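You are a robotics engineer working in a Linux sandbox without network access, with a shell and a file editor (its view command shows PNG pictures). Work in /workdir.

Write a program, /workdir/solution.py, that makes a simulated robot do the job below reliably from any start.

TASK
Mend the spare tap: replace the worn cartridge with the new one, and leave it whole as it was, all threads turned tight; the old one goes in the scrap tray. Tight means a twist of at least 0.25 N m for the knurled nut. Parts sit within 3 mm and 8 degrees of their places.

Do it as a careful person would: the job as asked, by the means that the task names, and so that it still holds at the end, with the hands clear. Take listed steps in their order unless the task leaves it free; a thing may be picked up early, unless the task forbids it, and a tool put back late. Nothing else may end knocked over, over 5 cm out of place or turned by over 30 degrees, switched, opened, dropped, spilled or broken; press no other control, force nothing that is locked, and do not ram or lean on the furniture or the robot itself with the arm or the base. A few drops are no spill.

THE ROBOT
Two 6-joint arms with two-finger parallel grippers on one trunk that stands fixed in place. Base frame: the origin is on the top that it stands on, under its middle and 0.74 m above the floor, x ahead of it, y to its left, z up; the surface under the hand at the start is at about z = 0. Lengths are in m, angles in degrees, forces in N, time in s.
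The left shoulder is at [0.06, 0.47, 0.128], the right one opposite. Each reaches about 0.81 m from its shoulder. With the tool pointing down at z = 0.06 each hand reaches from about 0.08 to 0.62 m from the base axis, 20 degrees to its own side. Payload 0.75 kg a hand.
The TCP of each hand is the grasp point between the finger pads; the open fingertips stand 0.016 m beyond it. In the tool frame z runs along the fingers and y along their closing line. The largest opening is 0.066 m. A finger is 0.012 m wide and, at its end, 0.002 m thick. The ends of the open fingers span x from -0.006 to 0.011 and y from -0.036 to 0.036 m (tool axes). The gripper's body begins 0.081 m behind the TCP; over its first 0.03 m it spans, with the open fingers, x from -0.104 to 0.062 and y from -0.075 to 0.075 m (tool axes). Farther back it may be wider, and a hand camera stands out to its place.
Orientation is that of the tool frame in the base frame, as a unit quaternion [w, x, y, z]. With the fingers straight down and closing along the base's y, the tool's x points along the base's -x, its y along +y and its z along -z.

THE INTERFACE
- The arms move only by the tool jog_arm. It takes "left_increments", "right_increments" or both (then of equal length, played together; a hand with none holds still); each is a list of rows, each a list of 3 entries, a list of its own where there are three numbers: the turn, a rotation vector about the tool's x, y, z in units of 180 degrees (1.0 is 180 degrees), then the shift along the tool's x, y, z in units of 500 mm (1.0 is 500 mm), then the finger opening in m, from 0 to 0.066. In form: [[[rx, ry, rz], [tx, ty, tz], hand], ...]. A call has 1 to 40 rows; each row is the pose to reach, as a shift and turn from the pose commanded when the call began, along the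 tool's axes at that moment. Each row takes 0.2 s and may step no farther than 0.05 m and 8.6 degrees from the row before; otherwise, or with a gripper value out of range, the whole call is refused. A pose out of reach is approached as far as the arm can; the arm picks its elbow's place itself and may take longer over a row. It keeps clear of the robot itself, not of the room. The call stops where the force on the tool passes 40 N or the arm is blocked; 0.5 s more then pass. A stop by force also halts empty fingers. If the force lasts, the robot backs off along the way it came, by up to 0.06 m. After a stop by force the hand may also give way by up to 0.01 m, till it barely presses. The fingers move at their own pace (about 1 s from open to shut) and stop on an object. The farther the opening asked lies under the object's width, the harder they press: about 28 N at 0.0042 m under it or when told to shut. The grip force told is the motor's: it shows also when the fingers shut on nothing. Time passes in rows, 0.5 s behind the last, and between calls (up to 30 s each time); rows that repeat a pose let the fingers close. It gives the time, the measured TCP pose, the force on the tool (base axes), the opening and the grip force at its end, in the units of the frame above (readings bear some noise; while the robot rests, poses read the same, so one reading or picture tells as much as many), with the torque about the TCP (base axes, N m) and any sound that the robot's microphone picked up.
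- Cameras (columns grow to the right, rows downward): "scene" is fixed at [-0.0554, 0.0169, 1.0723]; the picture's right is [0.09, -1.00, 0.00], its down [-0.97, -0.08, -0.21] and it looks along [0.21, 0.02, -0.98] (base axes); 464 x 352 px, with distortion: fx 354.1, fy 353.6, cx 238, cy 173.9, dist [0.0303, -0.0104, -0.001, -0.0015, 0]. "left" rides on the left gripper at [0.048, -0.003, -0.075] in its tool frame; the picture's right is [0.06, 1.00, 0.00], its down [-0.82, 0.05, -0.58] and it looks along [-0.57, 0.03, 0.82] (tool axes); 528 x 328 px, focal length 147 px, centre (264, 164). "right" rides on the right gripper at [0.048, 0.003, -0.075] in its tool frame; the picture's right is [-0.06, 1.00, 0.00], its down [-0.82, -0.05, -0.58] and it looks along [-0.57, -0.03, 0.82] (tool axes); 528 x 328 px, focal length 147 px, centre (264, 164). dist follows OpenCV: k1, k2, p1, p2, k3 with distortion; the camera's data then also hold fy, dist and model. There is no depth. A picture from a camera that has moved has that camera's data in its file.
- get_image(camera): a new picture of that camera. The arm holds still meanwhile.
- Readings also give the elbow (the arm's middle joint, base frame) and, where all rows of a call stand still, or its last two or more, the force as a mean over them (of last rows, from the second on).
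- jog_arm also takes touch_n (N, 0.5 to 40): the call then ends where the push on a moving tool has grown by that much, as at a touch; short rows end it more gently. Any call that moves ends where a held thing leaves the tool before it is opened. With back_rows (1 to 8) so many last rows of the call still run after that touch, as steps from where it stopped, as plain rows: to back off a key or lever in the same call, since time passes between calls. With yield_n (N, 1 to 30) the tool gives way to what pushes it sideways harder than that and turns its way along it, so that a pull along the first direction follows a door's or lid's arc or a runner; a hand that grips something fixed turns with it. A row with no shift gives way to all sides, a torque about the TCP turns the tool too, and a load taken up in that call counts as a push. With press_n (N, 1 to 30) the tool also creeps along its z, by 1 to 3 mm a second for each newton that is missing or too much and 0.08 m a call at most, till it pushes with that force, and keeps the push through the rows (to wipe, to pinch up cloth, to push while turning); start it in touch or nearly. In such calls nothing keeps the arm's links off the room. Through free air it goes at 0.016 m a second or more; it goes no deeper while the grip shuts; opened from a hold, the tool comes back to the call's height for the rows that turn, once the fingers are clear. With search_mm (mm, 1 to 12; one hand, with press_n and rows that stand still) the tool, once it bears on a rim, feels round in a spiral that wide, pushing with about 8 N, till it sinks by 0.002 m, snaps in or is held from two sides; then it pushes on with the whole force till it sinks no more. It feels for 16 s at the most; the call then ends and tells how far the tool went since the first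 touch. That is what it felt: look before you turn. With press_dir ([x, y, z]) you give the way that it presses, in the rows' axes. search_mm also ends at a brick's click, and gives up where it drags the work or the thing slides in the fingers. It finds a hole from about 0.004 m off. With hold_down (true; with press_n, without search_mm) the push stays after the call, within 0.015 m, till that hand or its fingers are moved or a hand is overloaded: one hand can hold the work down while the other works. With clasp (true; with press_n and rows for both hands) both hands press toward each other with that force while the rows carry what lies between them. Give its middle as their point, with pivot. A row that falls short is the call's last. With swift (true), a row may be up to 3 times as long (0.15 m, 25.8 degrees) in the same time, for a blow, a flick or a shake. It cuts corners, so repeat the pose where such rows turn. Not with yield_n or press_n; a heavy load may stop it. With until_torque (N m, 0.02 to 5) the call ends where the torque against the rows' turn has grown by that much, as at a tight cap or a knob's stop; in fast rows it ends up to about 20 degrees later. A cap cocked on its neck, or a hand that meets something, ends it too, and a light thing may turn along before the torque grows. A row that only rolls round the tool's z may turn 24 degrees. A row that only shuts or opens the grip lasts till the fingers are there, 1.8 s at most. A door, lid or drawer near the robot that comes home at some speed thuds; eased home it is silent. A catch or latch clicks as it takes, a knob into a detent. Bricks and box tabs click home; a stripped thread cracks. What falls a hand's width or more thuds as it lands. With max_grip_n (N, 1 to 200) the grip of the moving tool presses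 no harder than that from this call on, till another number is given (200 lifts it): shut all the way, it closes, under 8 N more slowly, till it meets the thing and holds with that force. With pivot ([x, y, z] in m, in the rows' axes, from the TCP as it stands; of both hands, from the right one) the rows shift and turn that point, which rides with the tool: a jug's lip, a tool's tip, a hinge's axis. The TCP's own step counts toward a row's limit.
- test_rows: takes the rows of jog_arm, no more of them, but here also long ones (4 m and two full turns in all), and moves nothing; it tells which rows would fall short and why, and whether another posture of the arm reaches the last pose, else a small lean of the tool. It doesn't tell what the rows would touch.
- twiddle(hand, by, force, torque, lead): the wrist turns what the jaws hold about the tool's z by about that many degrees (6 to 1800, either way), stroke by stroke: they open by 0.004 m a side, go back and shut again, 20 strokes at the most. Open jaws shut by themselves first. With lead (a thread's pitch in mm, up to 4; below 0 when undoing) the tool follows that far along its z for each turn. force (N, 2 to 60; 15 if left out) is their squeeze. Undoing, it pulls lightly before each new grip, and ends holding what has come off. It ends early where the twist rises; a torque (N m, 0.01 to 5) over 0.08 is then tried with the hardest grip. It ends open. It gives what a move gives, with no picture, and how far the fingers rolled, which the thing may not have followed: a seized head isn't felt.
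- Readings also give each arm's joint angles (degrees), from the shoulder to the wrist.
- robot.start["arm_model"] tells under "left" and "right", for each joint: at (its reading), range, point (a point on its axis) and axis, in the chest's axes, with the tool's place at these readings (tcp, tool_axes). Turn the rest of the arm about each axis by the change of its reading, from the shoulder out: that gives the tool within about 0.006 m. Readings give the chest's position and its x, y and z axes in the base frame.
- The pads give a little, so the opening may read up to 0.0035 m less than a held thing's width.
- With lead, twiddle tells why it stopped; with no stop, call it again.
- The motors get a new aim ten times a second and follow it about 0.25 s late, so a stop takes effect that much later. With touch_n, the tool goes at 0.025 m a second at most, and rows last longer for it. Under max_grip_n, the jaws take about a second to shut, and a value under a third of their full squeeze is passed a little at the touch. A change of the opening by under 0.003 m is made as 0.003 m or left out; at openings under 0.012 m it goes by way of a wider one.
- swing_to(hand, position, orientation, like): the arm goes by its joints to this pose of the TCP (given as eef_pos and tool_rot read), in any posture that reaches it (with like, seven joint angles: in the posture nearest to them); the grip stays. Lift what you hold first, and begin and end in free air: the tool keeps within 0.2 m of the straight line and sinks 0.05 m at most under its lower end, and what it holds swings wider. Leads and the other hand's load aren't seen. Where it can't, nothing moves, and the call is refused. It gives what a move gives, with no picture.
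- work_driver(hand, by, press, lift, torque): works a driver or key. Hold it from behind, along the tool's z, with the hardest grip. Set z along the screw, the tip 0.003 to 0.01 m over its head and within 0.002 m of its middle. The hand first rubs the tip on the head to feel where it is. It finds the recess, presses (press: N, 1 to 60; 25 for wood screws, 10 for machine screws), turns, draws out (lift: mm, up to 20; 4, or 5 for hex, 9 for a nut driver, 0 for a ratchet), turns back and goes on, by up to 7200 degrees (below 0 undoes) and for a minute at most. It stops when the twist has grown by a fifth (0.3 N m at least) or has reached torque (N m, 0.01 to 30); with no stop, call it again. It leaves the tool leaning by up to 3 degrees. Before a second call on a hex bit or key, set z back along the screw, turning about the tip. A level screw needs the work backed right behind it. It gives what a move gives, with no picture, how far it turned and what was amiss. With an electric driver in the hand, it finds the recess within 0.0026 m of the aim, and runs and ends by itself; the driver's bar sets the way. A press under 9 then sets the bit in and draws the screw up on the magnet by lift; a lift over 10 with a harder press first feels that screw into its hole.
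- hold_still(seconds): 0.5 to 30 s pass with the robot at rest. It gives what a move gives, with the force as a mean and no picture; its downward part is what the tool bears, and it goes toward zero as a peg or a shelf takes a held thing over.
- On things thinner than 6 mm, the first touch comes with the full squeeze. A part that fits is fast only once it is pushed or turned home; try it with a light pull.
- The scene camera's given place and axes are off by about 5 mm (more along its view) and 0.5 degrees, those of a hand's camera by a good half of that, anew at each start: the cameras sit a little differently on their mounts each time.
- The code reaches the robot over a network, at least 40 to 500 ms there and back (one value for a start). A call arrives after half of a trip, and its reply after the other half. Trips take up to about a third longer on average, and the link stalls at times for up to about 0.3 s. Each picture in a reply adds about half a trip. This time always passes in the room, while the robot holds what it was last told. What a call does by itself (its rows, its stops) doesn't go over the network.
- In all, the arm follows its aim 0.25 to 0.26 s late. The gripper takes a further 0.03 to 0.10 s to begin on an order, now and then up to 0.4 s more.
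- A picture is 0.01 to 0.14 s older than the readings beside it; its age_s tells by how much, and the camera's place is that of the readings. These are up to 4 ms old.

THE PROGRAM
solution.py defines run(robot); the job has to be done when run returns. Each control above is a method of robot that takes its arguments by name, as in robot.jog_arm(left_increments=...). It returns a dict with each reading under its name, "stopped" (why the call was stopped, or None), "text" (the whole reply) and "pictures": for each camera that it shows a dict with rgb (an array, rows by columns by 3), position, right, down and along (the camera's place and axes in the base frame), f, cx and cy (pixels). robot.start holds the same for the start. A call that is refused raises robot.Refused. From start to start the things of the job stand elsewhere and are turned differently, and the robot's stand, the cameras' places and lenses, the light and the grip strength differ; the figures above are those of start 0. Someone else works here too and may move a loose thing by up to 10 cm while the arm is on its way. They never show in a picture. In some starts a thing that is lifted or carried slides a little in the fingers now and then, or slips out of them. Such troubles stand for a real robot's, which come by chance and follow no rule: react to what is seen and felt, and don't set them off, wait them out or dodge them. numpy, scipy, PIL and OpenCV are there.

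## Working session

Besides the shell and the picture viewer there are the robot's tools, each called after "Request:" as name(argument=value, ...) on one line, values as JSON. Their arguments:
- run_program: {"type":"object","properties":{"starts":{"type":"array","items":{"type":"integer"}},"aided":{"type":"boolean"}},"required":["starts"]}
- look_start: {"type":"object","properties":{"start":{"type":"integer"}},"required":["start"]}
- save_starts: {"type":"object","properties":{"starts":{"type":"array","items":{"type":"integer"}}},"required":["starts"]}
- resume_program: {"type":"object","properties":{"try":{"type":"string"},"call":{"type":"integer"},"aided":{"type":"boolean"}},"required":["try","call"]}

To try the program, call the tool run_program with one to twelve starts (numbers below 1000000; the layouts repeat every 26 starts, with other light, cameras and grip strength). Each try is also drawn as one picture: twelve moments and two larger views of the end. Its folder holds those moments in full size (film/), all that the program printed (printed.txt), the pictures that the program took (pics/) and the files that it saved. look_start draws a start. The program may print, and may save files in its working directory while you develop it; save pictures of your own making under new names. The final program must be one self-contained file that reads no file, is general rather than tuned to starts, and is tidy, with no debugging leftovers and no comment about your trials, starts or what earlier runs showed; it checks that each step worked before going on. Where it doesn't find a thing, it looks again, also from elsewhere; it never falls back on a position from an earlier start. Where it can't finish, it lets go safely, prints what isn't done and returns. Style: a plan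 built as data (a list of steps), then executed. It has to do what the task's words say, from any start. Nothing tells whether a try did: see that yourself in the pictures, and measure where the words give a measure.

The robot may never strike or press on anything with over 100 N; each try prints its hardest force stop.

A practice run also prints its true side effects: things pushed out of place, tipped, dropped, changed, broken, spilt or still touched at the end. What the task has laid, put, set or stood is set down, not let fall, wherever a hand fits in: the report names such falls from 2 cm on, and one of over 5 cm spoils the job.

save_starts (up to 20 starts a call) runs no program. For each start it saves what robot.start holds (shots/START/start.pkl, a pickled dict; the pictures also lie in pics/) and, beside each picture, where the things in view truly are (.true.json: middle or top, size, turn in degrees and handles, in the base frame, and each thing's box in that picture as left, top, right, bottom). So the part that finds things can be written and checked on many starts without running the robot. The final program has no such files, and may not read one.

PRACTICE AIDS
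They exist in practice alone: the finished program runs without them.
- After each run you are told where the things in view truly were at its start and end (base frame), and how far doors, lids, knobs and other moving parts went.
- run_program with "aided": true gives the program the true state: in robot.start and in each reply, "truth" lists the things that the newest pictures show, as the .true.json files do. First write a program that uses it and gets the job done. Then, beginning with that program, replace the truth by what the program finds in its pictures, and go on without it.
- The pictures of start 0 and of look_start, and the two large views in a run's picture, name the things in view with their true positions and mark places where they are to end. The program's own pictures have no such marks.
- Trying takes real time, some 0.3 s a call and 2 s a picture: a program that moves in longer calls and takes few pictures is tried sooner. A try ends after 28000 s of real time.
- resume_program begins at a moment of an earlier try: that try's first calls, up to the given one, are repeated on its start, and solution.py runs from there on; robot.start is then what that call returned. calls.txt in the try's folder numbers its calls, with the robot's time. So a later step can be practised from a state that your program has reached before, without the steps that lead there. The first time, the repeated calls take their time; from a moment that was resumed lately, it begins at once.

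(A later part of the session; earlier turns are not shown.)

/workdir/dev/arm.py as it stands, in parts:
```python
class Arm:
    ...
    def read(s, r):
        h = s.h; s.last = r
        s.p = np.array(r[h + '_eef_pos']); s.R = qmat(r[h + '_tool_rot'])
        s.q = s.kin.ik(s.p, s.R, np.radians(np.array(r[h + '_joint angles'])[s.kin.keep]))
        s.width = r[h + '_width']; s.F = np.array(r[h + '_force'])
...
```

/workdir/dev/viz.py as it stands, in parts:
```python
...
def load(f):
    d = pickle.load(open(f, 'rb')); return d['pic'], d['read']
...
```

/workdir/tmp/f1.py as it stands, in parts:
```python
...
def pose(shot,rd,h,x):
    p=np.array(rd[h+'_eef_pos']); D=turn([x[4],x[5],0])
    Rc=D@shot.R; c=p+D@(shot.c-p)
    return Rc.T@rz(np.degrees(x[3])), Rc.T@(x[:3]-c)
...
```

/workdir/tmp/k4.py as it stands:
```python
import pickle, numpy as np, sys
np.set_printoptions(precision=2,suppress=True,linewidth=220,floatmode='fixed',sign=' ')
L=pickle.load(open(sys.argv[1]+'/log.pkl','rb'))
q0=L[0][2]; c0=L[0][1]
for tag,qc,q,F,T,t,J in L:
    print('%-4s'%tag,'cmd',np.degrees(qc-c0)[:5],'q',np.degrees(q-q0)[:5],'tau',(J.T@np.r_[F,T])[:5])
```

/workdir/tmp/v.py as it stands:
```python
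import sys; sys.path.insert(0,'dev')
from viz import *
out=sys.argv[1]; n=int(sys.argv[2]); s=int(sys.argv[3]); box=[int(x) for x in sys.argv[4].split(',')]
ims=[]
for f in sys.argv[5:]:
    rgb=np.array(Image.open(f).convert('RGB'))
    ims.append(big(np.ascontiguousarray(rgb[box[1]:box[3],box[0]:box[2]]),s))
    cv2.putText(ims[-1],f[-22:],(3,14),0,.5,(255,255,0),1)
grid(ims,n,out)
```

```bash
cd /workdir && python tmp/k4.py runs/017_start0
```

```text
j4   cmd [ 0.00  0.00  0.00  0.00  0.00] q [ 0.00  0.00  0.00  0.00  0.00] tau [ 0.14 -0.74 -0.51  0.05  0.03]
j4   cmd [ 0.00  0.00  0.00  0.00  0.15] q [ 0.03  0.04 -0.00 -0.06  0.06] tau [ 0.36 -0.71 -0.74  0.19 -0.16]
j4   cmd [ 0.00  0.00  0.00  0.00  0.30] q [ 0.01  0.03  0.09 -0.06 -0.02] tau [-0.43 -0.65 -0.62 -0.18 -0.09]
j4   cmd [ 0.00  0.00  0.00  0.00  0.45] q [-0.02  0.13  0.11  0.05  0.33] tau [-0.15 -0.31  0.16 -0.10  0.21]
j4   cmd [ 0.00  0.00  0.00  0.00  0.60] q [-0.00  0.19  0.07 -0.01  0.41] tau [-0.37 -0.38 -0.12 -0.20  0.06]
j4   cmd [ 0.00  0.00  0.00  0.00  0.45] q [ 0.01  0.17  0.13 -0.01  0.37] tau [-0.00 -0.28 -0.18  0.02 -0.03]
j4   cmd [ 0.00  0.00  0.00  0.00  0.30] q [-0.07  0.25  0.13  0.09  0.35] tau [-0.32 -0.30  0.59 -0.08  0.56]
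j4   cmd [ 0.00  0.00  0.00  0.00  0.15] q [-0.02  0.40  0.05  0.03  0.38] tau [ 0.21  0.37  1.13  0.11  0.65]
j4   cmd [ 0.00  0.00  0.00  0.00  0.00] q [-0.00  0.45  0.00 -0.05  0.05] tau [ 0.20 -0.70 -0.79  0.11 -0.20]
j4   cmd [ 0.00  0.00  0.00  0.00 -0.15] q [-0.01  0.44  0.05 -0.05  0.02] tau [-0.07 -0.12 -0.25  0.02 -0.08]
j4   cmd [ 0.00  0.00  0.00  0.00 -0.30] q [-0.01  0.43  0.09 -0.05 -0.02] tau [-0.22 -0.17 -0.16 -0.08  0.05]
j4   cmd [ 0.00  0.00  0.00  0.00 -0.45] q [-0.03  0.43  0.12 -0.06 -0.45] tau [ 0.18 -0.08 -0.40  0.09 -0.20]
j4   cmd [ 0.00  0.00  0.00  0.00 -0.60] q [-0.03  0.41  0.17 -0.06 -0.48] tau [-0.04  0.03 -0.26  0.02 -0.18]
j4   cmd [ 0.00  0.00  0.00  0.00 -0.75] q [ 0.04  0.48  0.08 -0.26 -0.59] tau [-0.12  0.09 -0.55  0.02 -0.43]
j4   cmd [ 0.00  0.00  0.00  0.00 -0.90] q [ 0.04  0.48  0.10 -0.26 -0.61] tau [ 0.24 -0.13  0.18  0.10  0.25]
j4   cmd [ 0.00  0.00  0.00  0.00 -0.75] q [ 0.02  0.50  0.09 -0.26 -0.61] tau [-0.11 -0.51  0.06 -0.04  0.37]
j4   cmd [ 0.00  0.00  0.00  0.00 -0.60] q [-0.01  0.46  0.17 -0.19 -0.75] tau [-0.32 -0.45 -0.96 -0.10 -0.44]
j4   cmd [ 0.00  0.00  0.00  0.00 -0.45] q [-0.04  0.42  0.23 -0.06 -0.55] tau [ 0.04 -0.03  0.23  0.05  0.09]
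j4   cmd [ 0.00  0.00  0.00  0.00 -0.30] q [-0.04  0.42  0.25 -0.06 -0.57] tau [-0.24 -0.32 -0.22 -0.07 -0.04]
j4   cmd [ 0.00  0.00  0.00  0.00 -0.15] q [-0.02  0.47  0.17 -0.12 -0.45] tau [ 0.08 -0.33 -0.36  0.05 -0.16]
j3   cmd [ 0.00  0.00  0.00  0.15 -0.15] q [-0.01  0.46  0.21 -0.12 -0.47] tau [-0.06 -0.32 -0.77  0.00 -0.46]
j3   cmd [ 0.00  0.00  0.00  0.30 -0.15] q [-0.00  0.45  0.29  0.39 -0.49] tau [-0.10  0.13 -0.17 -0.06 -0.27]
j3   cmd [ 0.00  0.00  0.00  0.45 -0.15] q [-0.01  0.43  0.31  0.39 -0.50] tau [-0.20 -0.12  0.02 -0.15  0.02]
j3   cmd [ 0.00  0.00  0.00  0.60 -0.15] q [ 0.00  0.42  0.35  0.39 -0.52] tau [-0.43 -0.12 -0.13 -0.20 -0.10]
j3   cmd [ 0.00  0.00  0.00  0.75 -0.15] q [-0.05  0.44  0.31  0.49 -0.45] tau [ 0.04 -0.26 -0.30  0.00 -0.15]
j3   cmd [ 0.00  0.00  0.00  0.60 -0.15] q [-0.05  0.44  0.33  0.49 -0.47] tau [-0.07 -0.21 -0.07 -0.05  0.02]
j3   cmd [ 0.00  0.00  0.00  0.45 -0.15] q [-0.05  0.44  0.33  0.49 -0.47] tau [ 0.23  0.19  0.42  0.08  0.19]
j3   cmd [ 0.00  0.00  0.00  0.30 -0.15] q [-0.02  0.51  0.22  0.43 -0.34] tau [ 0.28 -0.54  0.05  0.08  0.31]
j3   cmd [ 0.00  0.00  0.00  0.15 -0.15] q [-0.03  0.40  0.41  0.07 -0.49] tau [-0.11 -0.23 -0.54 -0.04 -0.31]
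j3   cmd [ 0.00  0.00  0.00  0.00 -0.15] q [-0.01  0.45  0.35  0.01 -0.39] tau [-0.05 -0.50 -0.45  0.04 -0.09]
j3   cmd [ 0.00  0.00  0.00 -0.15 -0.15] q [-0.00  0.44  0.38  0.01 -0.41] tau [ 0.24 -0.80 -0.74  0.17 -0.15]
j3   cmd [ 0.00  0.00  0.00 -0.30 -0.15] q [-0.02  0.47  0.37 -0.30 -0.35] tau [ 0.37  0.05 -0.24  0.18 -0.27]
j3   cmd [ 0.00  0.00  0.00 -0.45 -0.15] q [-0.04  0.53  0.27 -0.27 -0.16] tau [-0.32 -0.45 -0.06 -0.11  0.13]
j3   cmd [ 0.00  0.00  0.00 -0.60 -0.15] q [-0.05  0.55  0.25 -0.27 -0.15] tau [-0.00 -0.05 -0.38  0.02 -0.30]
j3   cmd [ 0.00  0.00  0.00 -0.75 -0.15] q [-0.03  0.57  0.20 -0.68 -0.11] tau [-0.24 -0.07 -0.31 -0.10 -0.29]
j3   cmd [ 0.00  0.00  0.00 -0.60 -0.15] q [-0.03  0.57  0.20 -0.68 -0.11] tau [ 0.38  0.42  0.12  0.19 -0.22]
j3   cmd [ 0.00  0.00  0.00 -0.45 -0.15] q [ 0.02  0.57  0.20 -0.68 -0.11] tau [ 0.04  0.07  0.51  0.00  0.32]
j3   cmd [ 0.00  0.00  0.00 -0.30 -0.15] q [ 0.02  0.57  0.18 -0.68 -0.09] tau [ 0.10  0.50  0.35  0.02 -0.07]
j3   cmd [ 0.00  0.00  0.00 -0.15 -0.15] q [-0.03  0.62  0.11 -0.58 -0.01] tau [ 0.27  0.03  0.33  0.10  0.19]
j3   cmd [ 0.00  0.00  0.00  0.00 -0.15] q [ 0.02  0.49  0.40 -0.24 -0.51] tau [-0.06 -0.07 -0.44 -0.05 -0.36]
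j0   cmd [ 0.08  0.00  0.00  0.00 -0.15] q [ 0.02  0.49  0.40 -0.24 -0.51] tau [-0.14  0.09 -0.09 -0.07 -0.19]
j0   cmd [ 0.16  0.00  0.00  0.00 -0.15] q [ 0.02  0.47  0.45 -0.24 -0.52] tau [-0.58  0.18  0.20 -0.29  0.02]
j0   cmd [ 0.24  0.00  0.00  0.00 -0.15] q [ 0.03  0.45  0.46 -0.24 -0.53] tau [ 0.03  0.08 -0.09 -0.04 -0.18]
j0   cmd [ 0.32  0.00  0.00  0.00 -0.15] q [ 0.22  0.46  0.45 -0.24 -0.52] tau [ 0.02 -0.33 -0.16 -0.05 -0.01]
j0   cmd [ 0.40  0.00  0.00  0.00 -0.15] q [ 0.19  0.50  0.40 -0.14 -0.45] tau [-0.07 -0.22 -0.27 -0.04 -0.06]
j0   cmd [ 0.32  0.00  0.00  0.00 -0.15] q [ 0.20  0.49  0.44 -0.14 -0.47] tau [ 0.19 -0.03 -0.41  0.04 -0.33]
j0   cmd [ 0.24  0.00  0.00  0.00 -0.15] q [ 0.20  0.49  0.44 -0.14 -0.47] tau [ 0.25  0.02 -0.10  0.11 -0.13]
j0   cmd [ 0.16  0.00  0.00  0.00 -0.15] q [ 0.18  0.48  0.47 -0.14 -0.49] tau [-0.21 -0.31 -0.72 -0.12 -0.40]
j0   cmd [ 0.08  0.00  0.00  0.00 -0.15] q [ 0.17  0.46  0.49 -0.14 -0.50] tau [ 0.01  0.24 -0.14  0.01 -0.24]
j0   cmd [ 0.00  0.00  0.00  0.00 -0.15] q [ 0.17  0.44  0.54 -0.14 -0.53] tau [ 0.29  0.12 -0.54  0.11 -0.53]
j0   cmd [-0.08  0.00  0.00  0.00 -0.15] q [ 0.08  0.50  0.41 -0.21 -0.37] tau [ 0.14 -0.35 -0.22  0.03  0.02]
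j0   cmd [-0.16  0.00  0.00  0.00 -0.15] q [-0.06  0.45  0.49 -0.05 -0.43] tau [ 0.21  0.35  0.68  0.06  0.27]
j0   cmd [-0.24  0.00  0.00  0.00 -0.15] q [-0.06  0.48  0.43 -0.05 -0.40] tau [ 0.25 -0.05  0.38  0.07  0.27]
j0   cmd [-0.32  0.00  0.00  0.00 -0.15] q [-0.19  0.46  0.41 -0.05 -0.37] tau [-0.01  0.42  0.80 -0.07  0.33]
j0   cmd [-0.40  0.00  0.00  0.00 -0.15] q [-0.29  0.51  0.33 -0.05 -0.33] tau [-0.07  0.27  0.73 -0.03  0.38]
j0   cmd [-0.32  0.00  0.00  0.00 -0.15] q [-0.29  0.51  0.31 -0.05 -0.31] tau [ 0.24 -0.18 -0.29  0.08 -0.08]
j0   cmd [-0.24  0.00  0.00  0.00 -0.15] q [-0.33  0.55  0.24  0.05 -0.22] tau [-0.12  0.33  1.02 -0.06  0.56]
j0   cmd [-0.16  0.00  0.00  0.00 -0.15] q [-0.33  0.55  0.22  0.05 -0.21] tau [-0.20  0.02  0.08 -0.12 -0.00]
j0   cmd [-0.08  0.00  0.00  0.00 -0.15] q [-0.32  0.57  0.20  0.05 -0.20] tau [-0.16  0.06  0.37 -0.08  0.20]
j0   cmd [ 0.00  0.00  0.00  0.00 -0.15] q [-0.32  0.54  0.24  0.05 -0.21] tau [-0.09  0.12 -0.36 -0.04 -0.29]
j2   cmd [ 0.00  0.00  0.25  0.00 -0.15] q [-0.30  0.52  0.35  0.01 -0.46] tau [-0.24 -0.04 -0.42 -0.13 -0.34]
j2   cmd [ 0.00  0.00  0.50  0.00 -0.15] q [-0.20  0.51  0.64 -0.01 -0.49] tau [-0.07 -0.31 -0.98 -0.02 -0.58]
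j2   cmd [ 0.00  0.00  0.75  0.00 -0.15] q [-0.20  0.51  1.06  0.10 -0.42] tau [ 0.06 -0.45 -1.08  0.03 -0.55]
j2   cmd [ 0.00  0.00  1.00  0.00 -0.15] q [-0.20  0.45  1.22  0.10 -0.53] tau [ 0.24 -0.12 -0.30  0.10 -0.25]
j2   cmd [ 0.00  0.00  1.25  0.00 -0.15] q [-0.22  0.59  1.12  0.07 -0.32] tau [-0.03  0.17 -0.45 -0.00 -0.37]
j2   cmd [ 0.00  0.00  1.50  0.00 -0.15] q [-0.15  0.49  1.69 -0.01 -0.44] tau [ 0.38 -0.40 -0.92  0.18 -0.47]
j2   cmd [ 0.00  0.00  1.25  0.00 -0.15] q [-0.14  0.47  1.75 -0.01 -0.47] tau [ 0.10 -0.13  0.30  0.07  0.24]
j2   cmd [ 0.00  0.00  1.00  0.00 -0.15] q [-0.13  0.50  1.68 -0.07 -0.34] tau [ 0.31  0.45  0.97  0.15  0.52]
j2   cmd [ 0.00  0.00  0.75  0.00 -0.15] q [-0.13  0.53  1.27 -0.05 -0.21] tau [ 0.08  0.36  1.47  0.03  0.91]
j2   cmd [ 0.00  0.00  0.50  0.00 -0.15] q [-0.15  0.52  1.20  0.01 -0.24] tau [ 0.30  0.47  1.07  0.09  0.63]
j2   cmd [ 0.00  0.00  0.25  0.00 -0.15] q [-0.20  0.51  0.80  0.10 -0.17] tau [-0.13  0.60  1.23 -0.10  0.58]
j2   cmd [ 0.00  0.00  0.00  0.00 -0.15] q [-0.18  0.57  0.67  0.10 -0.09] tau [-0.11  0.31  1.10 -0.07  0.76]
j2   cmd [ 0.00  0.00 -0.25  0.00 -0.15] q [-0.18  0.62  0.12  0.09 -0.01] tau [-0.05  0.33  1.24 -0.00  0.79]
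j2   cmd [ 0.00  0.00 -0.50  0.00 -0.15] q [-0.17  0.61  0.04  0.05 -0.08] tau [ 0.09  0.10  0.71 -0.01  0.58]
j2   cmd [ 0.00  0.00 -0.75  0.00 -0.15] q [-0.13  0.53 -0.11  0.04 -0.27] tau [ 0.06  0.87  1.40 -0.00  0.59]
j2   cmd [ 0.00  0.00 -1.00  0.00 -0.15] q [-0.16  0.62 -0.33  0.14 -0.07] tau [-0.05  0.51  0.97 -0.07  0.61]
j2   cmd [ 0.00  0.00 -1.25  0.00 -0.15] q [-0.17  0.50 -0.20  0.00 -0.30] tau [-0.00  0.39  0.84  0.05  0.56]
j2   cmd [ 0.00  0.00 -1.50  0.00 -0.15] q [-0.13  0.58 -0.73  0.03 -0.10] tau [ 0.11  0.38  1.27  0.06  0.75]
j2   cmd [ 0.00  0.00 -1.25  0.00 -0.15] q [-0.14  0.52 -0.63  0.05 -0.39] tau [-0.23 -0.07 -0.36 -0.09 -0.23]
j2   cmd [ 0.00  0.00 -1.00  0.00 -0.15] q [-0.11  0.51 -0.58  0.01 -0.59] tau [ 0.07 -0.38 -1.04  0.04 -0.60]
j2   cmd [ 0.00  0.00 -0.75  0.00 -0.15] q [-0.10  0.53 -0.59 -0.01 -0.35] tau [-0.22 -0.64 -0.70 -0.07 -0.26]
j2   cmd [ 0.00  0.00 -0.50  0.00 -0.15] q [-0.07  0.57 -0.54 -0.07 -0.34] tau [ 0.27 -0.39 -0.87  0.11 -0.54]
j2   cmd [ 0.00  0.00 -0.25  0.00 -0.15] q [-0.04  0.57 -0.24 -0.16 -0.29] tau [ 0.27 -0.36 -0.31  0.13 -0.13]
j2   cmd [ 0.00  0.00  0.00  0.00 -0.15] q [-0.04  0.55 -0.17 -0.16 -0.34] tau [ 0.02 -0.38 -0.61  0.00 -0.29]
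j1   cmd [ 0.00  0.30  0.00  0.00 -0.15] q [-0.09  0.47  0.07 -0.06 -0.43] tau [ 0.15 -0.03 -0.43  0.07 -0.26]
j1   cmd [ 0.00  0.60  0.00  0.00 -0.15] q [-0.05  1.03 -0.12 -0.03  0.01] tau [ 0.01  0.23  1.21  0.01  0.79]
j1   cmd [ 0.00  0.90  0.00  0.00 -0.15] q [-0.10  1.13 -0.10  0.03 -0.21] tau [-0.04 -0.28 -0.17 -0.03  0.10]
j1   cmd [ 0.00  1.20  0.00  0.00 -0.15] q [-0.08  1.63  0.04  0.01 -0.18] tau [-0.02 -0.24  0.61 -0.02  0.56]
j1   cmd [ 0.00  1.50  0.00  0.00 -0.15] q [-0.08  1.65  0.00  0.01 -0.16] tau [-0.40 -0.58 -0.04 -0.17  0.32]
j1   cmd [ 0.00  1.80  0.00  0.00 -0.15] q [-0.08  2.02  0.20  0.03 -0.32] tau [ 0.11 -0.01  0.50  0.06  0.35]
j1   cmd [ 0.00  1.50  0.00  0.00 -0.15] q [-0.09  2.11  0.13  0.03 -0.33] tau [ 0.09 -0.08 -0.41  0.02 -0.20]
j1   cmd [ 0.00  1.20  0.00  0.00 -0.15] q [-0.07  2.06  0.21 -0.03 -0.26] tau [ 0.42  0.27  0.47  0.27  0.17]
j1   cmd [ 0.00  0.90  0.00  0.00 -0.15] q [-0.10  2.09  0.14  0.06 -0.17] tau [ 0.04 -0.12 -0.39 -0.01 -0.21]
j1   cmd [ 0.00  0.60  0.00  0.00 -0.15] q [-0.10  2.09  0.10  0.06 -0.13] tau [-0.07  0.60 -0.17 -0.08 -0.50]
j1   cmd [ 0.00  0.30  0.00  0.00 -0.15] q [-0.11  1.71  0.06 -0.08 -0.33] tau [-0.03 -0.02 -1.39 -0.05 -1.04]
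j1   cmd [ 0.00  0.00  0.00  0.00 -0.15] q [-0.09  1.71  0.07 -0.11 -0.09] tau [-0.21  0.51 -0.57 -0.10 -0.82]
j1   cmd [ 0.00 -0.30  0.00  0.00 -0.15] q [-0.12  1.09  0.25 -0.10 -0.33] tau [ 0.42  0.09 -1.37  0.18 -1.10]
j1   cmd [ 0.00 -0.60  0.00  0.00 -0.15] q [-0.14  0.95  0.24 -0.04 -0.26] tau [-0.12 -0.18 -1.20 -0.12 -0.80]
j1   cmd [ 0.00 -0.90  0.00  0.00 -0.15] q [-0.10  0.83  0.16 -0.07 -0.23] tau [ 0.04  0.34 -0.59 -0.00 -0.73]
j1   cmd [ 0.00 -1.20  0.00  0.00 -0.15] q [-0.08  0.38  0.15 -0.14 -0.08] tau [-0.27  0.03 -1.07 -0.09 -0.87]
j1   cmd [ 0.00 -1.50  0.00  0.00 -0.15] q [-0.08 -0.00  0.14 -0.10 -0.20] tau [ 0.08 -0.04 -1.56  0.04 -1.20]
j1   cmd [ 0.00 -1.80  0.00  0.00 -0.15] q [-0.12 -0.22  0.13 -0.03 -0.07] tau [-0.41  0.19 -1.20 -0.20 -1.00]
j1   cmd [ 0.00 -1.50  0.00  0.00 -0.15] q [-0.14 -0.51  0.31 -0.05 -0.37] tau [-0.11 -0.03 -0.41  0.00 -0.36]
j1   cmd [ 0.00 -1.20  0.00  0.00 -0.15] q [-0.10 -0.51  0.29 -0.14 -0.41] tau [ 0.18 -0.18 -1.05  0.14 -0.71]
j1   cmd [ 0.00 -0.90  0.00  0.00 -0.15] q [-0.06 -0.50  0.25  0.01 -0.42] tau [ 0.25 -0.63 -0.84  0.08 -0.27]
j1   cmd [ 0.00 -0.60  0.00  0.00 -0.15] q [-0.06 -0.53  0.33  0.01 -0.47] tau [ 0.26 -0.17 -0.05  0.14  0.07]
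j1   cmd [ 0.00 -0.30  0.00  0.00 -0.15] q [-0.06 -0.19  0.32 -0.23 -0.41] tau [ 0.02  0.26  0.46  0.06  0.15]
j1   cmd [ 0.00  0.00  0.00  0.00 -0.15] q [-0.03 -0.08  0.37 -0.04 -0.44] tau [-0.35  0.19  0.63 -0.21  0.35]
step cmd [ 0.00  0.00  2.50  0.00 -0.15] q [-0.06  0.13  2.40 -0.05 -0.27] tau [-0.12 -0.62 -0.37 -0.05  0.05]
wait cmd [ 0.00  0.00  2.50  0.00 -0.15] q [-0.07  0.14  2.58 -0.08 -0.21] tau [ 0.07 -0.32  0.09  0.04  0.20]
wait cmd [ 0.00  0.00  2.50  0.00 -0.15] q [-0.10  0.18  2.57  0.02 -0.17] tau [-0.23 -0.20  0.25 -0.14  0.24]
wait cmd [ 0.00  0.00  2.50  0.00 -0.15] q [-0.07  0.25  2.49 -0.04 -0.07] tau [-0.05  0.32  0.55 -0.07  0.22]
wait cmd [ 0.00  0.00  2.50  0.00 -0.15] q [-0.07  0.25  2.51 -0.04 -0.08] tau [-0.32 -0.07  0.01 -0.19 -0.02]
wait cmd [ 0.00  0.00  2.50  0.00 -0.15] q [-0.08  0.23  2.55 -0.04 -0.11] tau [ 0.35 -0.41  0.11  0.11  0.25]
step cmd [ 0.00  0.00  0.00  0.00 -0.15] q [-0.13  0.22  1.06  0.06 -0.29] tau [ 0.01  0.42  1.40  0.00  0.88]
wait cmd [ 0.00  0.00  0.00  0.00 -0.15] q [-0.09  0.25  0.91 -0.03 -0.24] tau [ 0.28  0.54  1.23  0.10  0.71]
wait cmd [ 0.00  0.00  0.00  0.00 -0.15] q [-0.11  0.27  0.82 -0.03 -0.17] tau [-0.06  0.54  1.29  0.00  0.72]
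wait cmd [ 0.00  0.00  0.00  0.00 -0.15] q [-0.12  0.30  0.74 -0.03 -0.12] tau [-0.08  0.54  1.19 -0.00  0.64]
wait cmd [ 0.00  0.00  0.00  0.00 -0.15] q [-0.08  0.29  0.74 -0.13 -0.17] tau [-0.16  0.21  0.87 -0.04  0.59]
wait cmd [ 0.00  0.00  0.00  0.00 -0.15] q [-0.07  0.34  0.65 -0.13 -0.13] tau [-0.15  0.43  0.76 -0.04  0.35]
step cmd [ 0.00  0.00  2.50  0.00 -0.15] q [-0.11  0.34  2.35 -0.08 -0.18] tau [ 0.70 -0.35 -0.69  0.39 -0.30]
wait cmd [ 0.00  0.00  2.50  0.00 -0.15] q [-0.13  0.31  2.48 -0.08 -0.27] tau [-0.18 -0.40 -0.64 -0.09 -0.27]
wait cmd [ 0.00  0.00  2.50  0.00 -0.15] q [-0.11  0.27  2.59 -0.08 -0.35] tau [-0.47 -0.50 -0.62 -0.19 -0.19]
wait cmd [ 0.00  0.00  2.50  0.00 -0.15] q [-0.12  0.25  2.66 -0.08 -0.39] tau [ 0.33 -0.66 -0.88  0.19 -0.31]
wait cmd [ 0.00  0.00  2.50  0.00 -0.15] q [-0.12  0.22  2.74 -0.08 -0.44] tau [-0.02 -0.69 -0.61  0.01 -0.06]
wait cmd [ 0.00  0.00  2.50  0.00 -0.15] q [-0.10  0.27  2.72 -0.14 -0.38] tau [-0.14 -0.58 -0.63 -0.07 -0.18]
```

```bash
cd /workdir && python tmp/v.py tmp/a.png 2 4 150,105,380,215 runs/015_start0/h4.png runs/015_start0/g5.png runs/014_start0/f4.png runs/010_start0/c0.png runs/016_start0/n1.png runs/016_start0/n3.png shots/3/pics/000_right.png shots/7/pics/000_left.png; cat start0/pics/000_right.json; python - <<'E'
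import pickle
d=pickle.load(open('/workdir/shots/3/start.pkl','rb'))
print({k:v for k,v in d['pictures']['right'].items() if k!='rgb'})
for s in range(26):
    d=pickle.load(open(f'/workdir/shots/{s}/start.pkl','rb'))
    print(s,[(c,d['pictures'][c]['rgb'].shape[:2],round(d['pictures'][c]['f'],1),d['pictures'][c]['cx'],d['pictures'][c]['cy'],d['pictures'][c].get('dist')) for c in ('left','right')])
E
```

```text
{"position": [0.2459, -0.1947, 0.3918], "right": [0.0531, 0.9986, -0.0092], "down": [0.822, -0.0385, 0.5681], "along": [0.567, -0.0378, -0.8229], "f": 147.0, "cx": 264.0, "cy": 164.0, "age_s": 0.048}{'position': array([ 0.2268, -0.2204,  0.3922]), 'right': array([ 0.0607,  0.9981, -0.011 ]), 'down': array([ 0.8217, -0.0436,  0.5684]), 'along': array([ 0.5668, -0.0436, -0.8227]), 'f': 147.0, 'cx': 264.0, 'cy': 164.0, 'age_s': 0.029}
0 [('left', (328, 528), 147.0, 264.0, 164.0, None), ('right', (328, 528), 147.0, 264.0, 164.0, None)]
1 [('left', (328, 528), 147.0, 264.0, 164.0, None), ('right', (328, 528), 147.0, 264.0, 164.0, None)]
2 [('left', (328, 528), 147.0, 264.0, 164.0, None), ('right', (328, 528), 147.0, 264.0, 164.0, None)]
3 [('left', (328, 528), 147.0, 264.0, 164.0, None), ('right', (328, 528), 147.0, 264.0, 164.0, None)]
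4 [('left', (328, 528), 147.0, 264.0, 164.0, None), ('right', (328, 528), 147.0, 264.0, 164.0, None)]
5 [('left', (328, 528), 147.0, 264.0, 164.0, None), ('right', (328, 528), 147.0, 264.0, 164.0, None)]
6 [('left', (328, 528), 147.0, 264.0, 164.0, None), ('right', (328, 528), 147.0, 264.0, 164.0, None)]
7 [('left', (328, 528), 147.0, 264.0, 164.0, None), ('right', (328, 528), 147.0, 264.0, 164.0, None)]
8 [('left', (328, 528), 147.0, 264.0, 164.0, None), ('right', (328, 528), 147.0, 264.0, 164.0, None)]
9 [('left', (328, 528), 147.0, 264.0, 164.0, None), ('right', (328, 528), 147.0, 264.0, 164.0, None)]
10 [('left', (328, 528), 147.0, 264.0, 164.0, None), ('right', (328, 528), 147.0, 264.0, 164.0, None)]
11 [('left', (328, 528), 147.0, 264.0, 164.0, None), ('right', (328, 528), 147.0, 264.0, 164.0, None)]
12 [('left', (328, 528), 147.0, 264.0, 164.0, None), ('right', (328, 528), 147.0, 264.0, 164.0, None)]
13 [('left', (328, 528), 147.0, 264.0, 164.0, None), ('right', (328, 528), 147.0, 264.0, 164.0, None)]
14 [('left', (328, 528), 147.0, 264.0, 164.0, None), ('right', (328, 528), 147.0, 264.0, 164.0, None)]
15 [('left', (328, 528), 147.0, 264.0, 164.0, None), ('right', (328, 528), 147.0, 264.0, 164.0, None)]
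16 [('left', (328, 528), 147.0, 264.0, 164.0, None), ('right', (328, 528), 147.0, 264.0, 164.0, None)]
17 [('left', (328, 528), 147.0, 264.0, 164.0, None), ('right', (328, 528), 147.0, 264.0, 164.0, None)]
18 [('left', (328, 528), 147.0, 264.0, 164.0, None), ('right', (328, 528), 147.0, 264.0, 164.0, None)]
19 [('left', (328, 528), 147.0, 264.0, 164.0, None), ('right', (328, 528), 147.0, 264.0, 164.0, None)]
20 [('left', (328, 528), 147.0, 264.0, 164.0, None), ('right', (328, 528), 147.0, 264.0, 164.0, None)]
21 [('left', (328, 528), 147.0, 264.0, 164.0, None), ('right', (328, 528), 147.0, 264.0, 164.0, None)]
22 [('left', (328, 528), 147.0, 264.0, 164.0, None), ('right', (328, 528), 147.0, 264.0, 164.0, None)]
23 [('left', (328, 528), 147.0, 264.0, 164.0, None), ('right', (328, 528), 147.0, 264.0, 164.0, None)]
24 [('left', (328, 528), 147.0, 264.0, 164.0, None), ('right', (328, 528), 147.0, 264.0, 164.0, None)]
25 [('left', (328, 528), 147.0, 264.0, 164.0, None), ('right', (328, 528), 147.0, 264.0, 164.0, None)]
```

View /workdir/tmp/a.png

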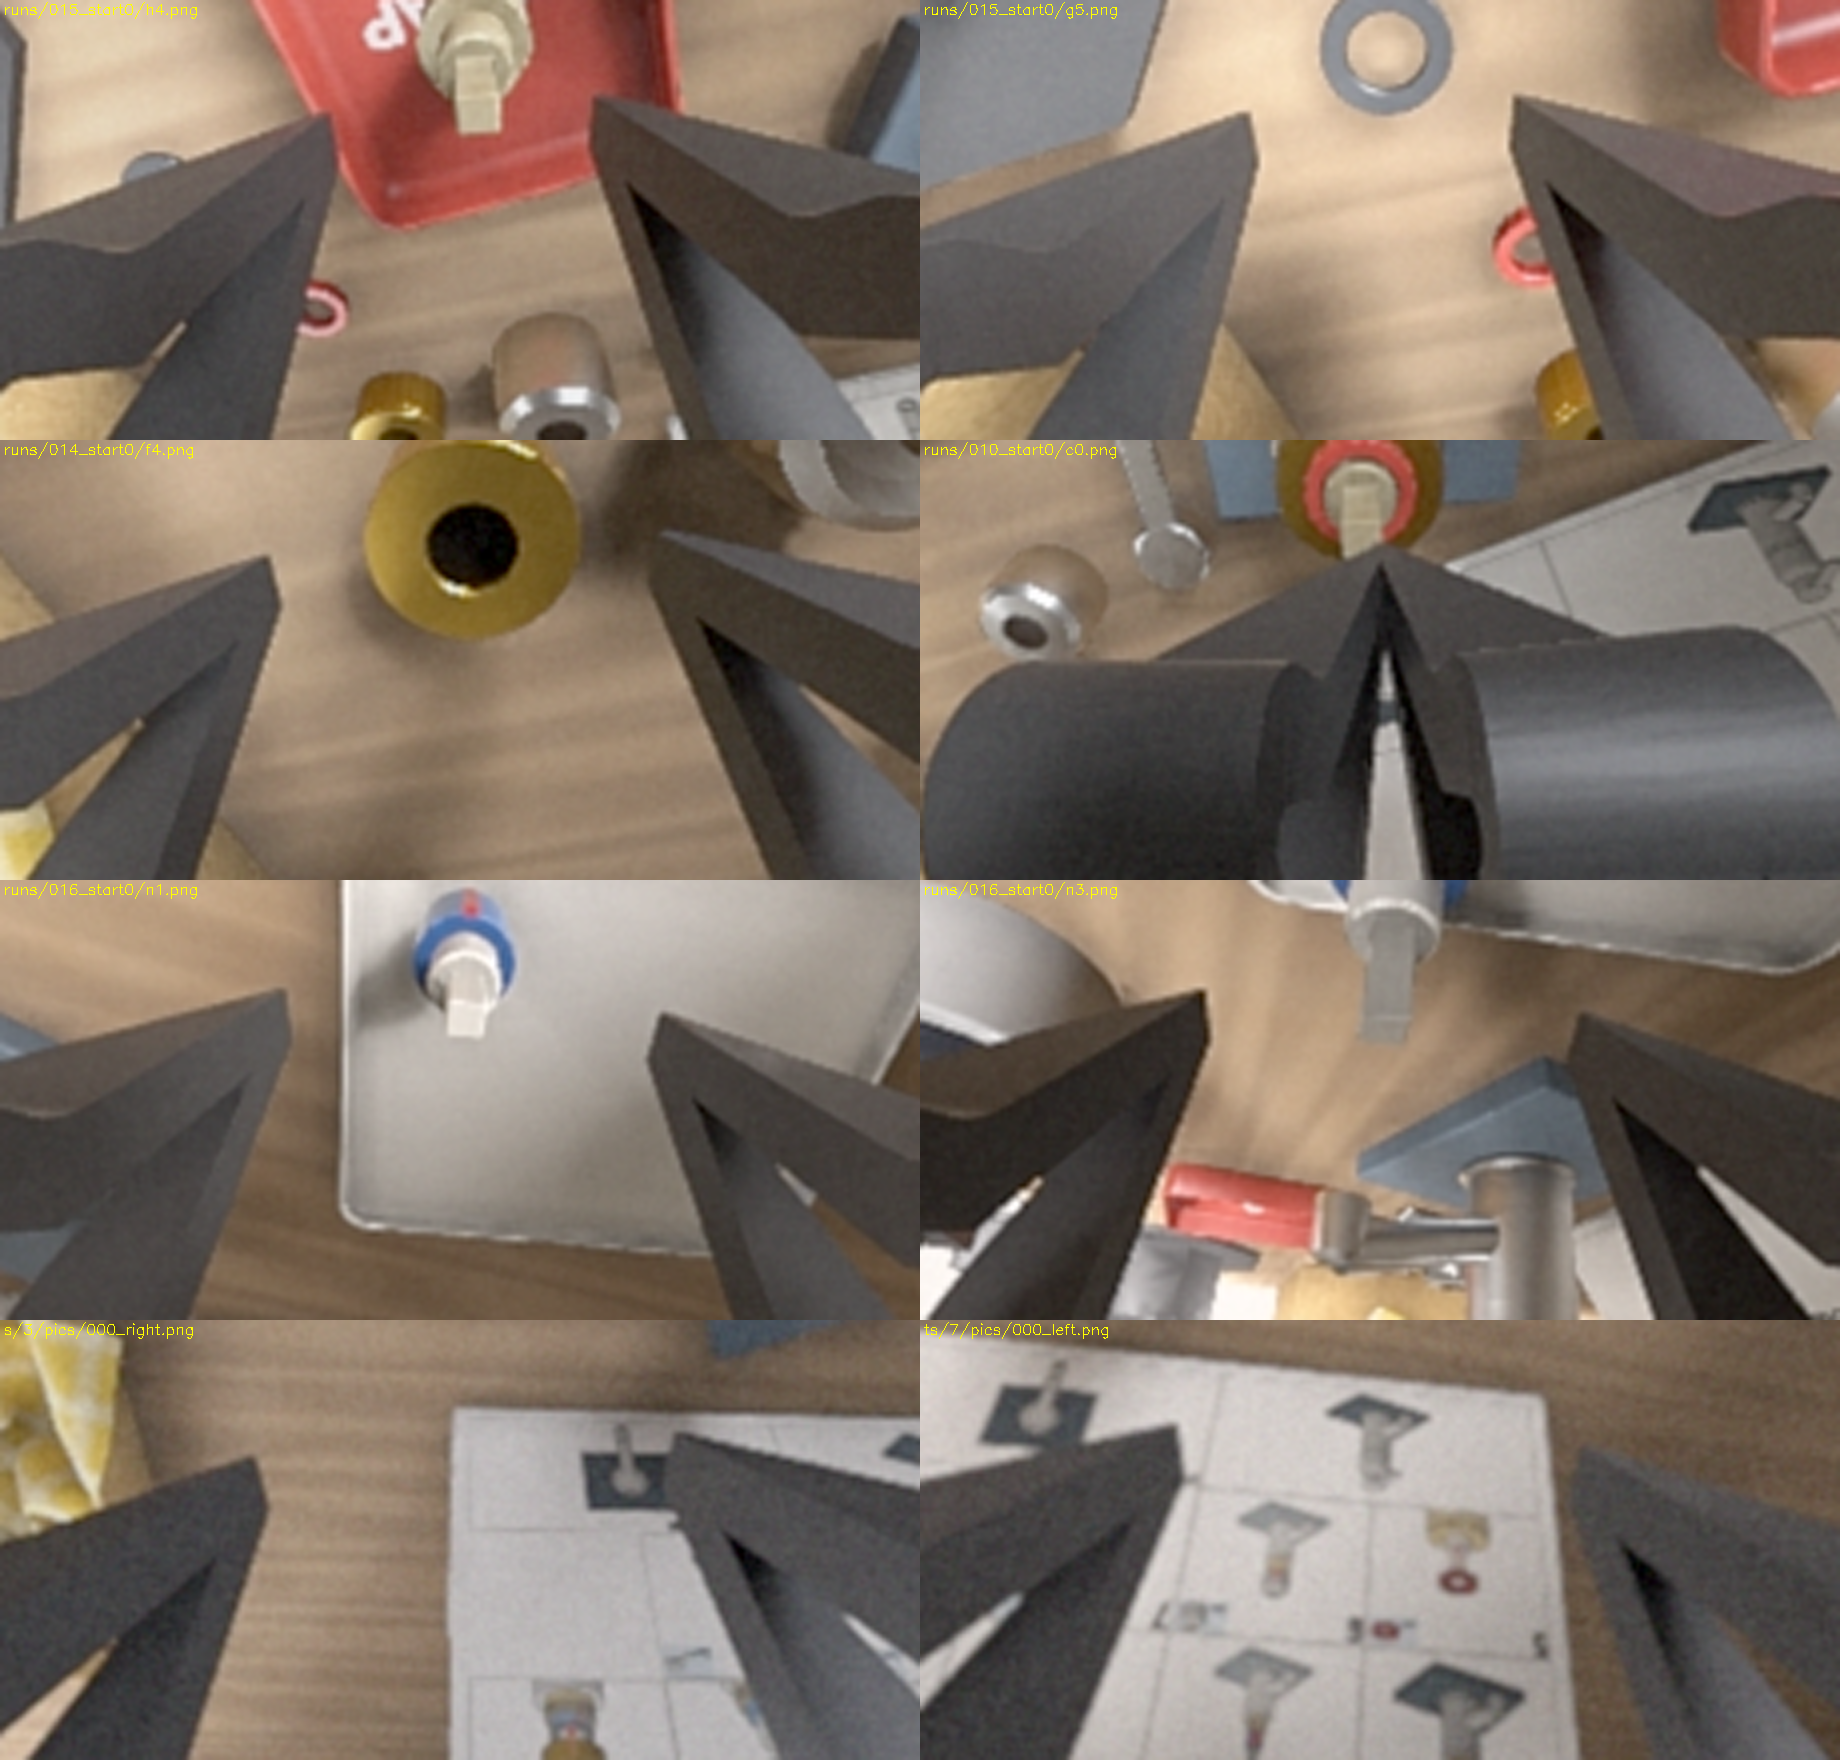

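```bash
mkdir -p /workdir/src && cd /workdir && cat > src/a_head.py <<'E'
"""Mends the spare tap: takes it apart, scraps the worn cartridge, fits the new one, rebuilds it.

Lengths are in m and angles in degrees. Poses are 4 x 4 matrices in the base frame. Each thing
is located by fitting a model of its edges to a picture from the hand that works on it.
"""
import math
from collections import namedtuple

import cv2
import numpy as np
from scipy.spatial.transform import Rotation


class Trouble(Exception):
    """A step did not work."""


# ---------------------------------------------------------------- poses

UP = np.array([0., 0., 1.])


def pose(rotation=None, position=(0, 0, 0)):
    matrix = np.eye(4)
    matrix[:3, :3] = np.eye(3) if rotation is None else rotation
    matrix[:3, 3] = position
    return matrix


def shift(x=0., y=0., z=0.):
    return pose(None, (x, y, z))


def turn(vector, about=(0, 0, 0)):
    """The turn by a rotation vector (degrees) about a point."""
    rotation = Rotation.from_rotvec(np.radians(vector)).as_matrix()
    return pose(rotation, np.asarray(about) - rotation @ about)


def inverse(matrix):
    return pose(matrix[:3, :3].T, -matrix[:3, :3].T @ matrix[:3, 3])


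def carried(matrix, points):
    return np.asarray(points) @ matrix[:3, :3].T + matrix[:3, 3]


def turn_of(matrix):
    return np.degrees(Rotation.from_matrix(matrix[:3, :3]).as_rotvec())


def yaw_of(matrix):
    return math.degrees(math.atan2(matrix[1, 0] - matrix[0, 1], matrix[0, 0] + matrix[1, 1]))


def lean_of(matrix):
    """The rotation vector that would stand a pose upright."""
    axis = np.cross(matrix[:3, 2], UP)
    return axis * math.degrees(math.atan2(np.linalg.norm(axis), matrix[2, 2])) / max(np.linalg.norm(axis), 1e-9)


def standing(position, yaw=0.):
    return shift(*position) @ turn(UP * yaw)


def pointing_down(yaw=0., pitch=0.):
    """The tool's turn: fingers down, hand camera behind, fingers swung ahead by pitch."""
    return turn(UP * yaw) @ turn([0, 180 - pitch, 0])


def wrapped(angle):
    return (angle + 180) % 360 - 180

E
cat > src/c_vision.py <<'E'

# ---------------------------------------------------------------- pictures

Fit = namedtuple('Fit', 'pose support')


class View:
    """A picture as planes of coolness, redness, yellowness and light, and its camera's pose."""

    def __init__(self, picture):
        red, green, blue = cv2.split(cv2.GaussianBlur(picture['rgb'].astype(np.float32), (0, 0), .6))
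        self.planes = np.dstack([(blue - red) / (blue + red + 12), (red - green) / (red + green + 12),
                                 (green - blue) / (green + blue + 12), np.sqrt((red + green + blue) / 765)])
        axes = np.column_stack([picture['right'], picture['down'], picture['along']])
        self.camera = pose(Rotation.from_matrix(axes).as_matrix(), picture['position'])
        self.focal = picture['f']
        self.middle = np.array([picture['cx'], picture['cy']]) - .5
        self.hidden = np.zeros(red.shape, np.uint8)

    def project(self, place, points):
        """Pixels and depths of points that are given in the frame place."""
        local = carried(inverse(self.camera) @ place, points)
        depth = np.maximum(local[..., 2:], .004)
        return self.focal * local[..., :2] / depth + self.middle, depth

    def sample(self, pixels):
        flat = pixels.reshape(-1, pixels.shape[-2], 2).astype(np.float32)
        values = cv2.remap(self.planes, flat[..., 0], flat[..., 1], cv2.INTER_LINEAR, borderMode=cv2.BORDER_REPLICATE)
        return values.reshape(pixels.shape[:-1] + (4,))

    def visible(self, pixels, hidden):
        height, width = hidden.shape
        shown = (pixels > 2).all(-1) & (pixels < [width - 3, height - 3]).all(-1)
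        column, row = np.rint(pixels[shown]).astype(int).T
        shown[shown] = hidden[row, column] == 0
        return shown

    def hide(self, place, solids, hidden=None):
        """Leaves what lies behind these solids out of the fits to come."""
        hidden = self.hidden if hidden is None else hidden
        for solid in solids:
            hull = cv2.convexHull(np.rint(self.project(place, solid.corners)[0]).astype(np.int32))
            cv2.fillConvexPoly(hidden, hull, 1)
            cv2.polylines(hidden, [hull], True, 1, 2)

    def edges(self, place, solids, gap=2.):
        """Points on the model's visible edges: position, pixel, outward normal, contrast, solid."""
        hidden = self.hidden.copy()
        found = [(np.zeros((0, 3)), np.zeros((0, 2)), np.zeros((0, 2)), np.zeros((0, 5)), np.zeros(0, int))]
        for number, solid in reversed(list(enumerate(solids))):
            loops = list(solid.loops)
            if solid.outline:
                pixels = self.project(place, solid.corners)[0].astype(np.float32)
                loops.append((solid.corners[cv2.convexHull(pixels, returnPoints=False)[:, 0]], solid.outline))
            for loop, contrast in loops:
                start, depth = self.project(place, loop)
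                run = np.roll(start, -1, 0) - start
                length = np.linalg.norm(run, axis=1) + 1e-9
                passed = np.r_[0, np.cumsum(length)]
                along = np.arange(gap / 2, min(passed[-1], 4000), gap)
                side = np.searchsorted(passed, along) - 1
                after = (side + 1) % len(loop)
                share = ((along - passed[side]) / length[side])[:, None]
                pixels = start[side] + run[side] * share
                share = share * depth[side] / (share * depth[side] + (1 - share) * depth[after])
                points = loop[side] * (1 - share) + loop[after] * share
                sense = np.sign((start[:, 0] * run[:, 1] - start[:, 1] * run[:, 0]).sum())
                normals = run[side][:, ::-1] * [sense, -sense] / length[side, None]
                shown = self.visible(pixels, hidden)
                found.append((points[shown], pixels[shown], normals[shown],
                              np.tile(contrast, (shown.sum(), 1)), np.full(shown.sum(), number)))
            self.hide(place, [solid], hidden)
        return [np.concatenate(column) for column in zip(*found)]

    def strength(self, pixels, normals, contrast):
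        """How much the picture looks like the wanted edge at these pixels."""
        step = (self.sample(pixels - .8 * normals) - self.sample(pixels + .8 * normals)) * contrast[..., :4]
        return np.where(contrast[..., 4], step.sum(-1), np.linalg.norm(step, axis=-1))

    def nearest_edge(self, pixels, normals, contrast, reach):
        """The distance along each normal to the likeliest edge, and that edge's weight."""
        steps = np.arange(-reach - .5, reach + .51, .25)
        values = self.strength(pixels[:, None] + normals[:, None] * steps[:, None], normals[:, None], contrast[:, None])
        middle = values[:, 2:-2]
        peaks = (middle >= values[:, 1:-3]) & (middle > values[:, 3:-1]) & (middle > 0)
        best = np.argmax(peaks * middle * np.exp(-.5 * (steps[2:-2] / reach) ** 2), 1)
        rows = np.arange(len(best))
        before, top, behind = (values[rows, best + k] for k in (0, 2, 4))
        finer = np.clip(.25 * (before - behind) / np.minimum(before - 2 * top + behind, -1e-6), -.3, .3)
        return steps[best + 2] + finer, peaks[rows, best] * np.clip(top / .4, 0, 1) ** 2

    def slide(self, place, solids, reach):
        """Slides the model across the picture by up to reach (m): its best score and pose."""
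        points, pixels, normals, contrast, _ = self.edges(place, solids, 3.)
        if len(points) < 12:
            return 0., place
        scale = self.project(place, points)[1].mean() / self.focal
        span = np.arange(-round(reach / scale), round(reach / scale) + 1)
        moves = np.stack(np.meshgrid(span, span), -1).reshape(-1, 2)
        scores = np.clip(self.strength(pixels + moves[:, None], normals, contrast), -.2, .6).mean(1) / .6
        return scores.max(), shift(*self.camera[:3, :2] @ moves[np.argmax(scores)] * scale) @ place

    def fit(self, place, solids, spread, pivot, expected=None, reaches=(3, 2, 1.5, 1.5)):
        """Fits a pose to the edges; spread is how far it may shift and turn (about pivot) from expected."""
        def moved(change):
            return shift(*change[:3]) @ turn(change[3:], pivot) @ expected

        expected = place if expected is None else expected
        spread = np.asarray(spread, float)
        offset = place @ inverse(expected)
        change = np.r_[carried(offset, pivot) - pivot, turn_of(offset)]
        for reach in reaches:
            points, pixels, normals, contrast, owner = self.edges(moved(change), solids)
            if len(points) < 12:
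                return Fit(expected, np.zeros(len(solids)))
            misses, weights = self.nearest_edge(pixels, normals, contrast, reach)
            slopes = np.column_stack([((self.project(moved(change + nudge), points)[0] - pixels) * normals).sum(1)
                                      for nudge in np.diag(spread) / 1000]) * 1000
            step = np.zeros(6)
            for softness in (1., .6, .4, .3, .3):
                trust = weights / (1 + ((misses - slopes @ step) / (reach * softness)) ** 2)
                step = np.linalg.solve(slopes.T @ (slopes * trust[:, None]) + np.eye(6),
                                       slopes.T @ (trust * misses) - change / spread)
            change = change + step * spread
        agreeing = np.sqrt(weights) * (abs(misses - slopes @ step) < .8)
        counts = np.bincount(owner, minlength=len(solids))
        self.last = pixels, normals, misses - slopes @ step, weights, owner, points
        return Fit(moved(change), np.bincount(owner, agreeing, len(solids)) / np.maximum(counts, 1))

E
cat > tmp/dims.py <<'E'
import sys, pickle, glob, json
from PIL import Image
exec(open('/workdir/src/a_head.py').read()); exec(open('/workdir/src/c_vision.py').read())
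np.set_printoptions(precision=2,suppress=True,linewidth=220,floatmode='fixed',sign=' ')
Solid = namedtuple('Solid', 'corners outline loops', defaults=(None, ()))
ANY=(3,3,3,5,0); COOL=(5,0,0,0,1); DARK=(0,0,0,-6,1); RED=(0,5,-3,0,1); GOLD=(0,0,5,0,1); GREY=(3,0,0,-4,1)
def circle(r,z,n=48):
    a=np.arange(n)*2*np.pi/n; return np.c_[r*np.cos(a),r*np.sin(a),np.full(n,z)]
def lathe(*p): return np.vstack([circle(*q) for q in p])
def box(x,y,z): return np.array([[a,b,c] for a in x for b in y for c in z],float)
def qpose(rd,h):
    q=rd[h+'_tool_rot']; return pose(Rotation.from_quat([q[1],q[2],q[3],q[0]]).as_matrix(),rd[h+'_eef_pos'])
def load(f):
    d=pickle.load(open(f,'rb')); return d['pic'],d['read']
def overlay(v,rgb,s=4,box=(150,10,380,230),title=''):
    im=((rgb/255.)**.7*255).astype(np.uint8); im=cv2.resize(im,None,fx=s,fy=s,interpolation=cv2.INTER_CUBIC)
    for L in getattr(v,'all',[v.last]):
      for q,m,w in zip(L[0],L[2],L[3]):
        c=(0,255,0) if w>.25 and abs(m)<.5 else (255,255,0) if w>.25 and abs(m)<1 else (255,0,255)
        cv2.circle(im,tuple(np.round(((q+.5)*s-.5)*8).astype(int)),8,c,-1,cv2.LINE_AA,3)
    im=np.ascontiguousarray(im[box[1]*s:box[3]*s,box[0]*s:box[2]*s]); cv2.putText(im,title,(3,14),0,.5,(0,255,255),1); return im
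def grid(ims,n,out='/workdir/tmp/a.png'):
    h=max(i.shape[0] for i in ims); w=max(i.shape[1] for i in ims)
    W=np.zeros((h*((len(ims)+n-1)//n),w*n,3),np.uint8)
    for k,i in enumerate(ims): W[k//n*h:k//n*h+i.shape[0],k%n*w:k%n*w+i.shape[1]]=i
    Image.fromarray(W).save(out)
def bundle(items,build,D,names,sig,rounds=4,reaches=(2,1.5)):
    """items: dicts with view,pose,spread,pivot,key ; build(D,item)->solids"""
    D=dict(D); D0=dict(D)
    for rnd in range(rounds):
        H=np.diag([1/sig.get(n,.002)**2 for n in names]); g=np.array([(D0[n]-D[n])/sig.get(n,.002)**2 for n in names])
        for it in items:
            v=it['view']; sol=build(D,it); f=v.fit(it['pose'],sol,it['spread'],it['pivot'],it['expected'],reaches); it['pose']=f.pose; it['support']=f.support
            P,px,nr,ct,ow=v.edges(f.pose,sol)
            if len(P)<12: continue
            m,w=v.nearest_edge(px,nr,ct,1.5); w=w/(1+(m/.5)**2)
            Jp=np.column_stack([((v.project(shift(*n[:3])@turn(n[3:],it['pivot'])@f.pose,P)[0]-px)*nr).sum(1) for n in np.diag(it['spread'])/1000])*1000
            Jd=[]
            for n in names:
                E=dict(D); E[n]+=2e-4; s2=build(E,it); col=np.zeros(len(P))
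                if any(not np.array_equal(a.corners,b.corners) or any(not np.array_equal(x[0],y[0]) for x,y in zip(a.loops,b.loops)) for a,b in zip(sol,s2)):
                    P2,px2,nr2,_,ow2=v.edges(f.pose,s2,.4)
                    d=np.linalg.norm(px[:,None]-px2[None],axis=2)+3*(ow[:,None]!=ow2[None])+2*(1-nr@nr2.T); k=d.argmin(1)
                    col=np.where(d.min(1)<1,((px2[k]-px)*nr).sum(1)/2e-4,0)
                Jd.append(col)
            Jd=np.array(Jd).T
            A=Jp.T@(Jp*w[:,None])+np.eye(6); B=Jp.T@(Jd*w[:,None])
            H+=Jd.T@(Jd*w[:,None])-B.T@np.linalg.solve(A,B); g+=Jd.T@(w*m)
        d=np.linalg.solve(H,g)
        for n,x in zip(names,d): D[n]+=x
    sd=np.sqrt(np.diag(np.linalg.inv(H)))
    print({n:'%.2f±%.2f'%(D[n]*1000,s*1000) for n,s in zip(names,sd)})
    return D
E
cat > tmp/g1.py <<'E'
exec(open('/workdir/tmp/dims.py').read())
def fingers(D,it):
    w=it['width']/2+D['gap']; out=[]
    for s in (-1,1):
        tip=np.vstack([box([D['x0'],D['x1']],[s*w,s*(w+D['t0'])],[D['z']]), box([D['bx0'],D['bx1']],[s*(w+D['i1']),s*(w+D['t1'])],[-.02])])
        out+= [Solid(tip,GREY)]
    for s in (-1,1):
        out+= [Solid(box([-.035,.03],[s*(w-.003),s*(w+.04)],[-.05,-.012]))]
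    return out
D=dict(gap=0,x0=-.004,x1=.004,t0=.001,z=.016,bx0=-.014,bx1=.014,t1=.018,i1=0)
items=[]
for s in range(26):
    d=pickle.load(open(f'/workdir/shots/{s}/start.pkl','rb'))
    for h in ('left','right'):
        v=View(d['pictures'][h]); T=qpose(d,h)
        items.append(dict(view=v,pose=T,expected=T,spread=[.002]*3+[.3]*3,pivot=v.camera[:3,3],width=d[h+'_width'],rgb=d['pictures'][h]['rgb'],name=f'{s}{h}'))
ims=[]
for it in items[:8]:
    v=it['view']; P,px,nr,ct,ow=v.edges(it['pose'],fingers(D,it)); v.last=(px,nr,0*px[:,0],1+0*px[:,0]); ims.append(overlay(v,it['rgb'],3,(110,110,420,240),it['name']))
grid(ims,2)
E
python tmp/g1.py
```

```text
(no output)
```

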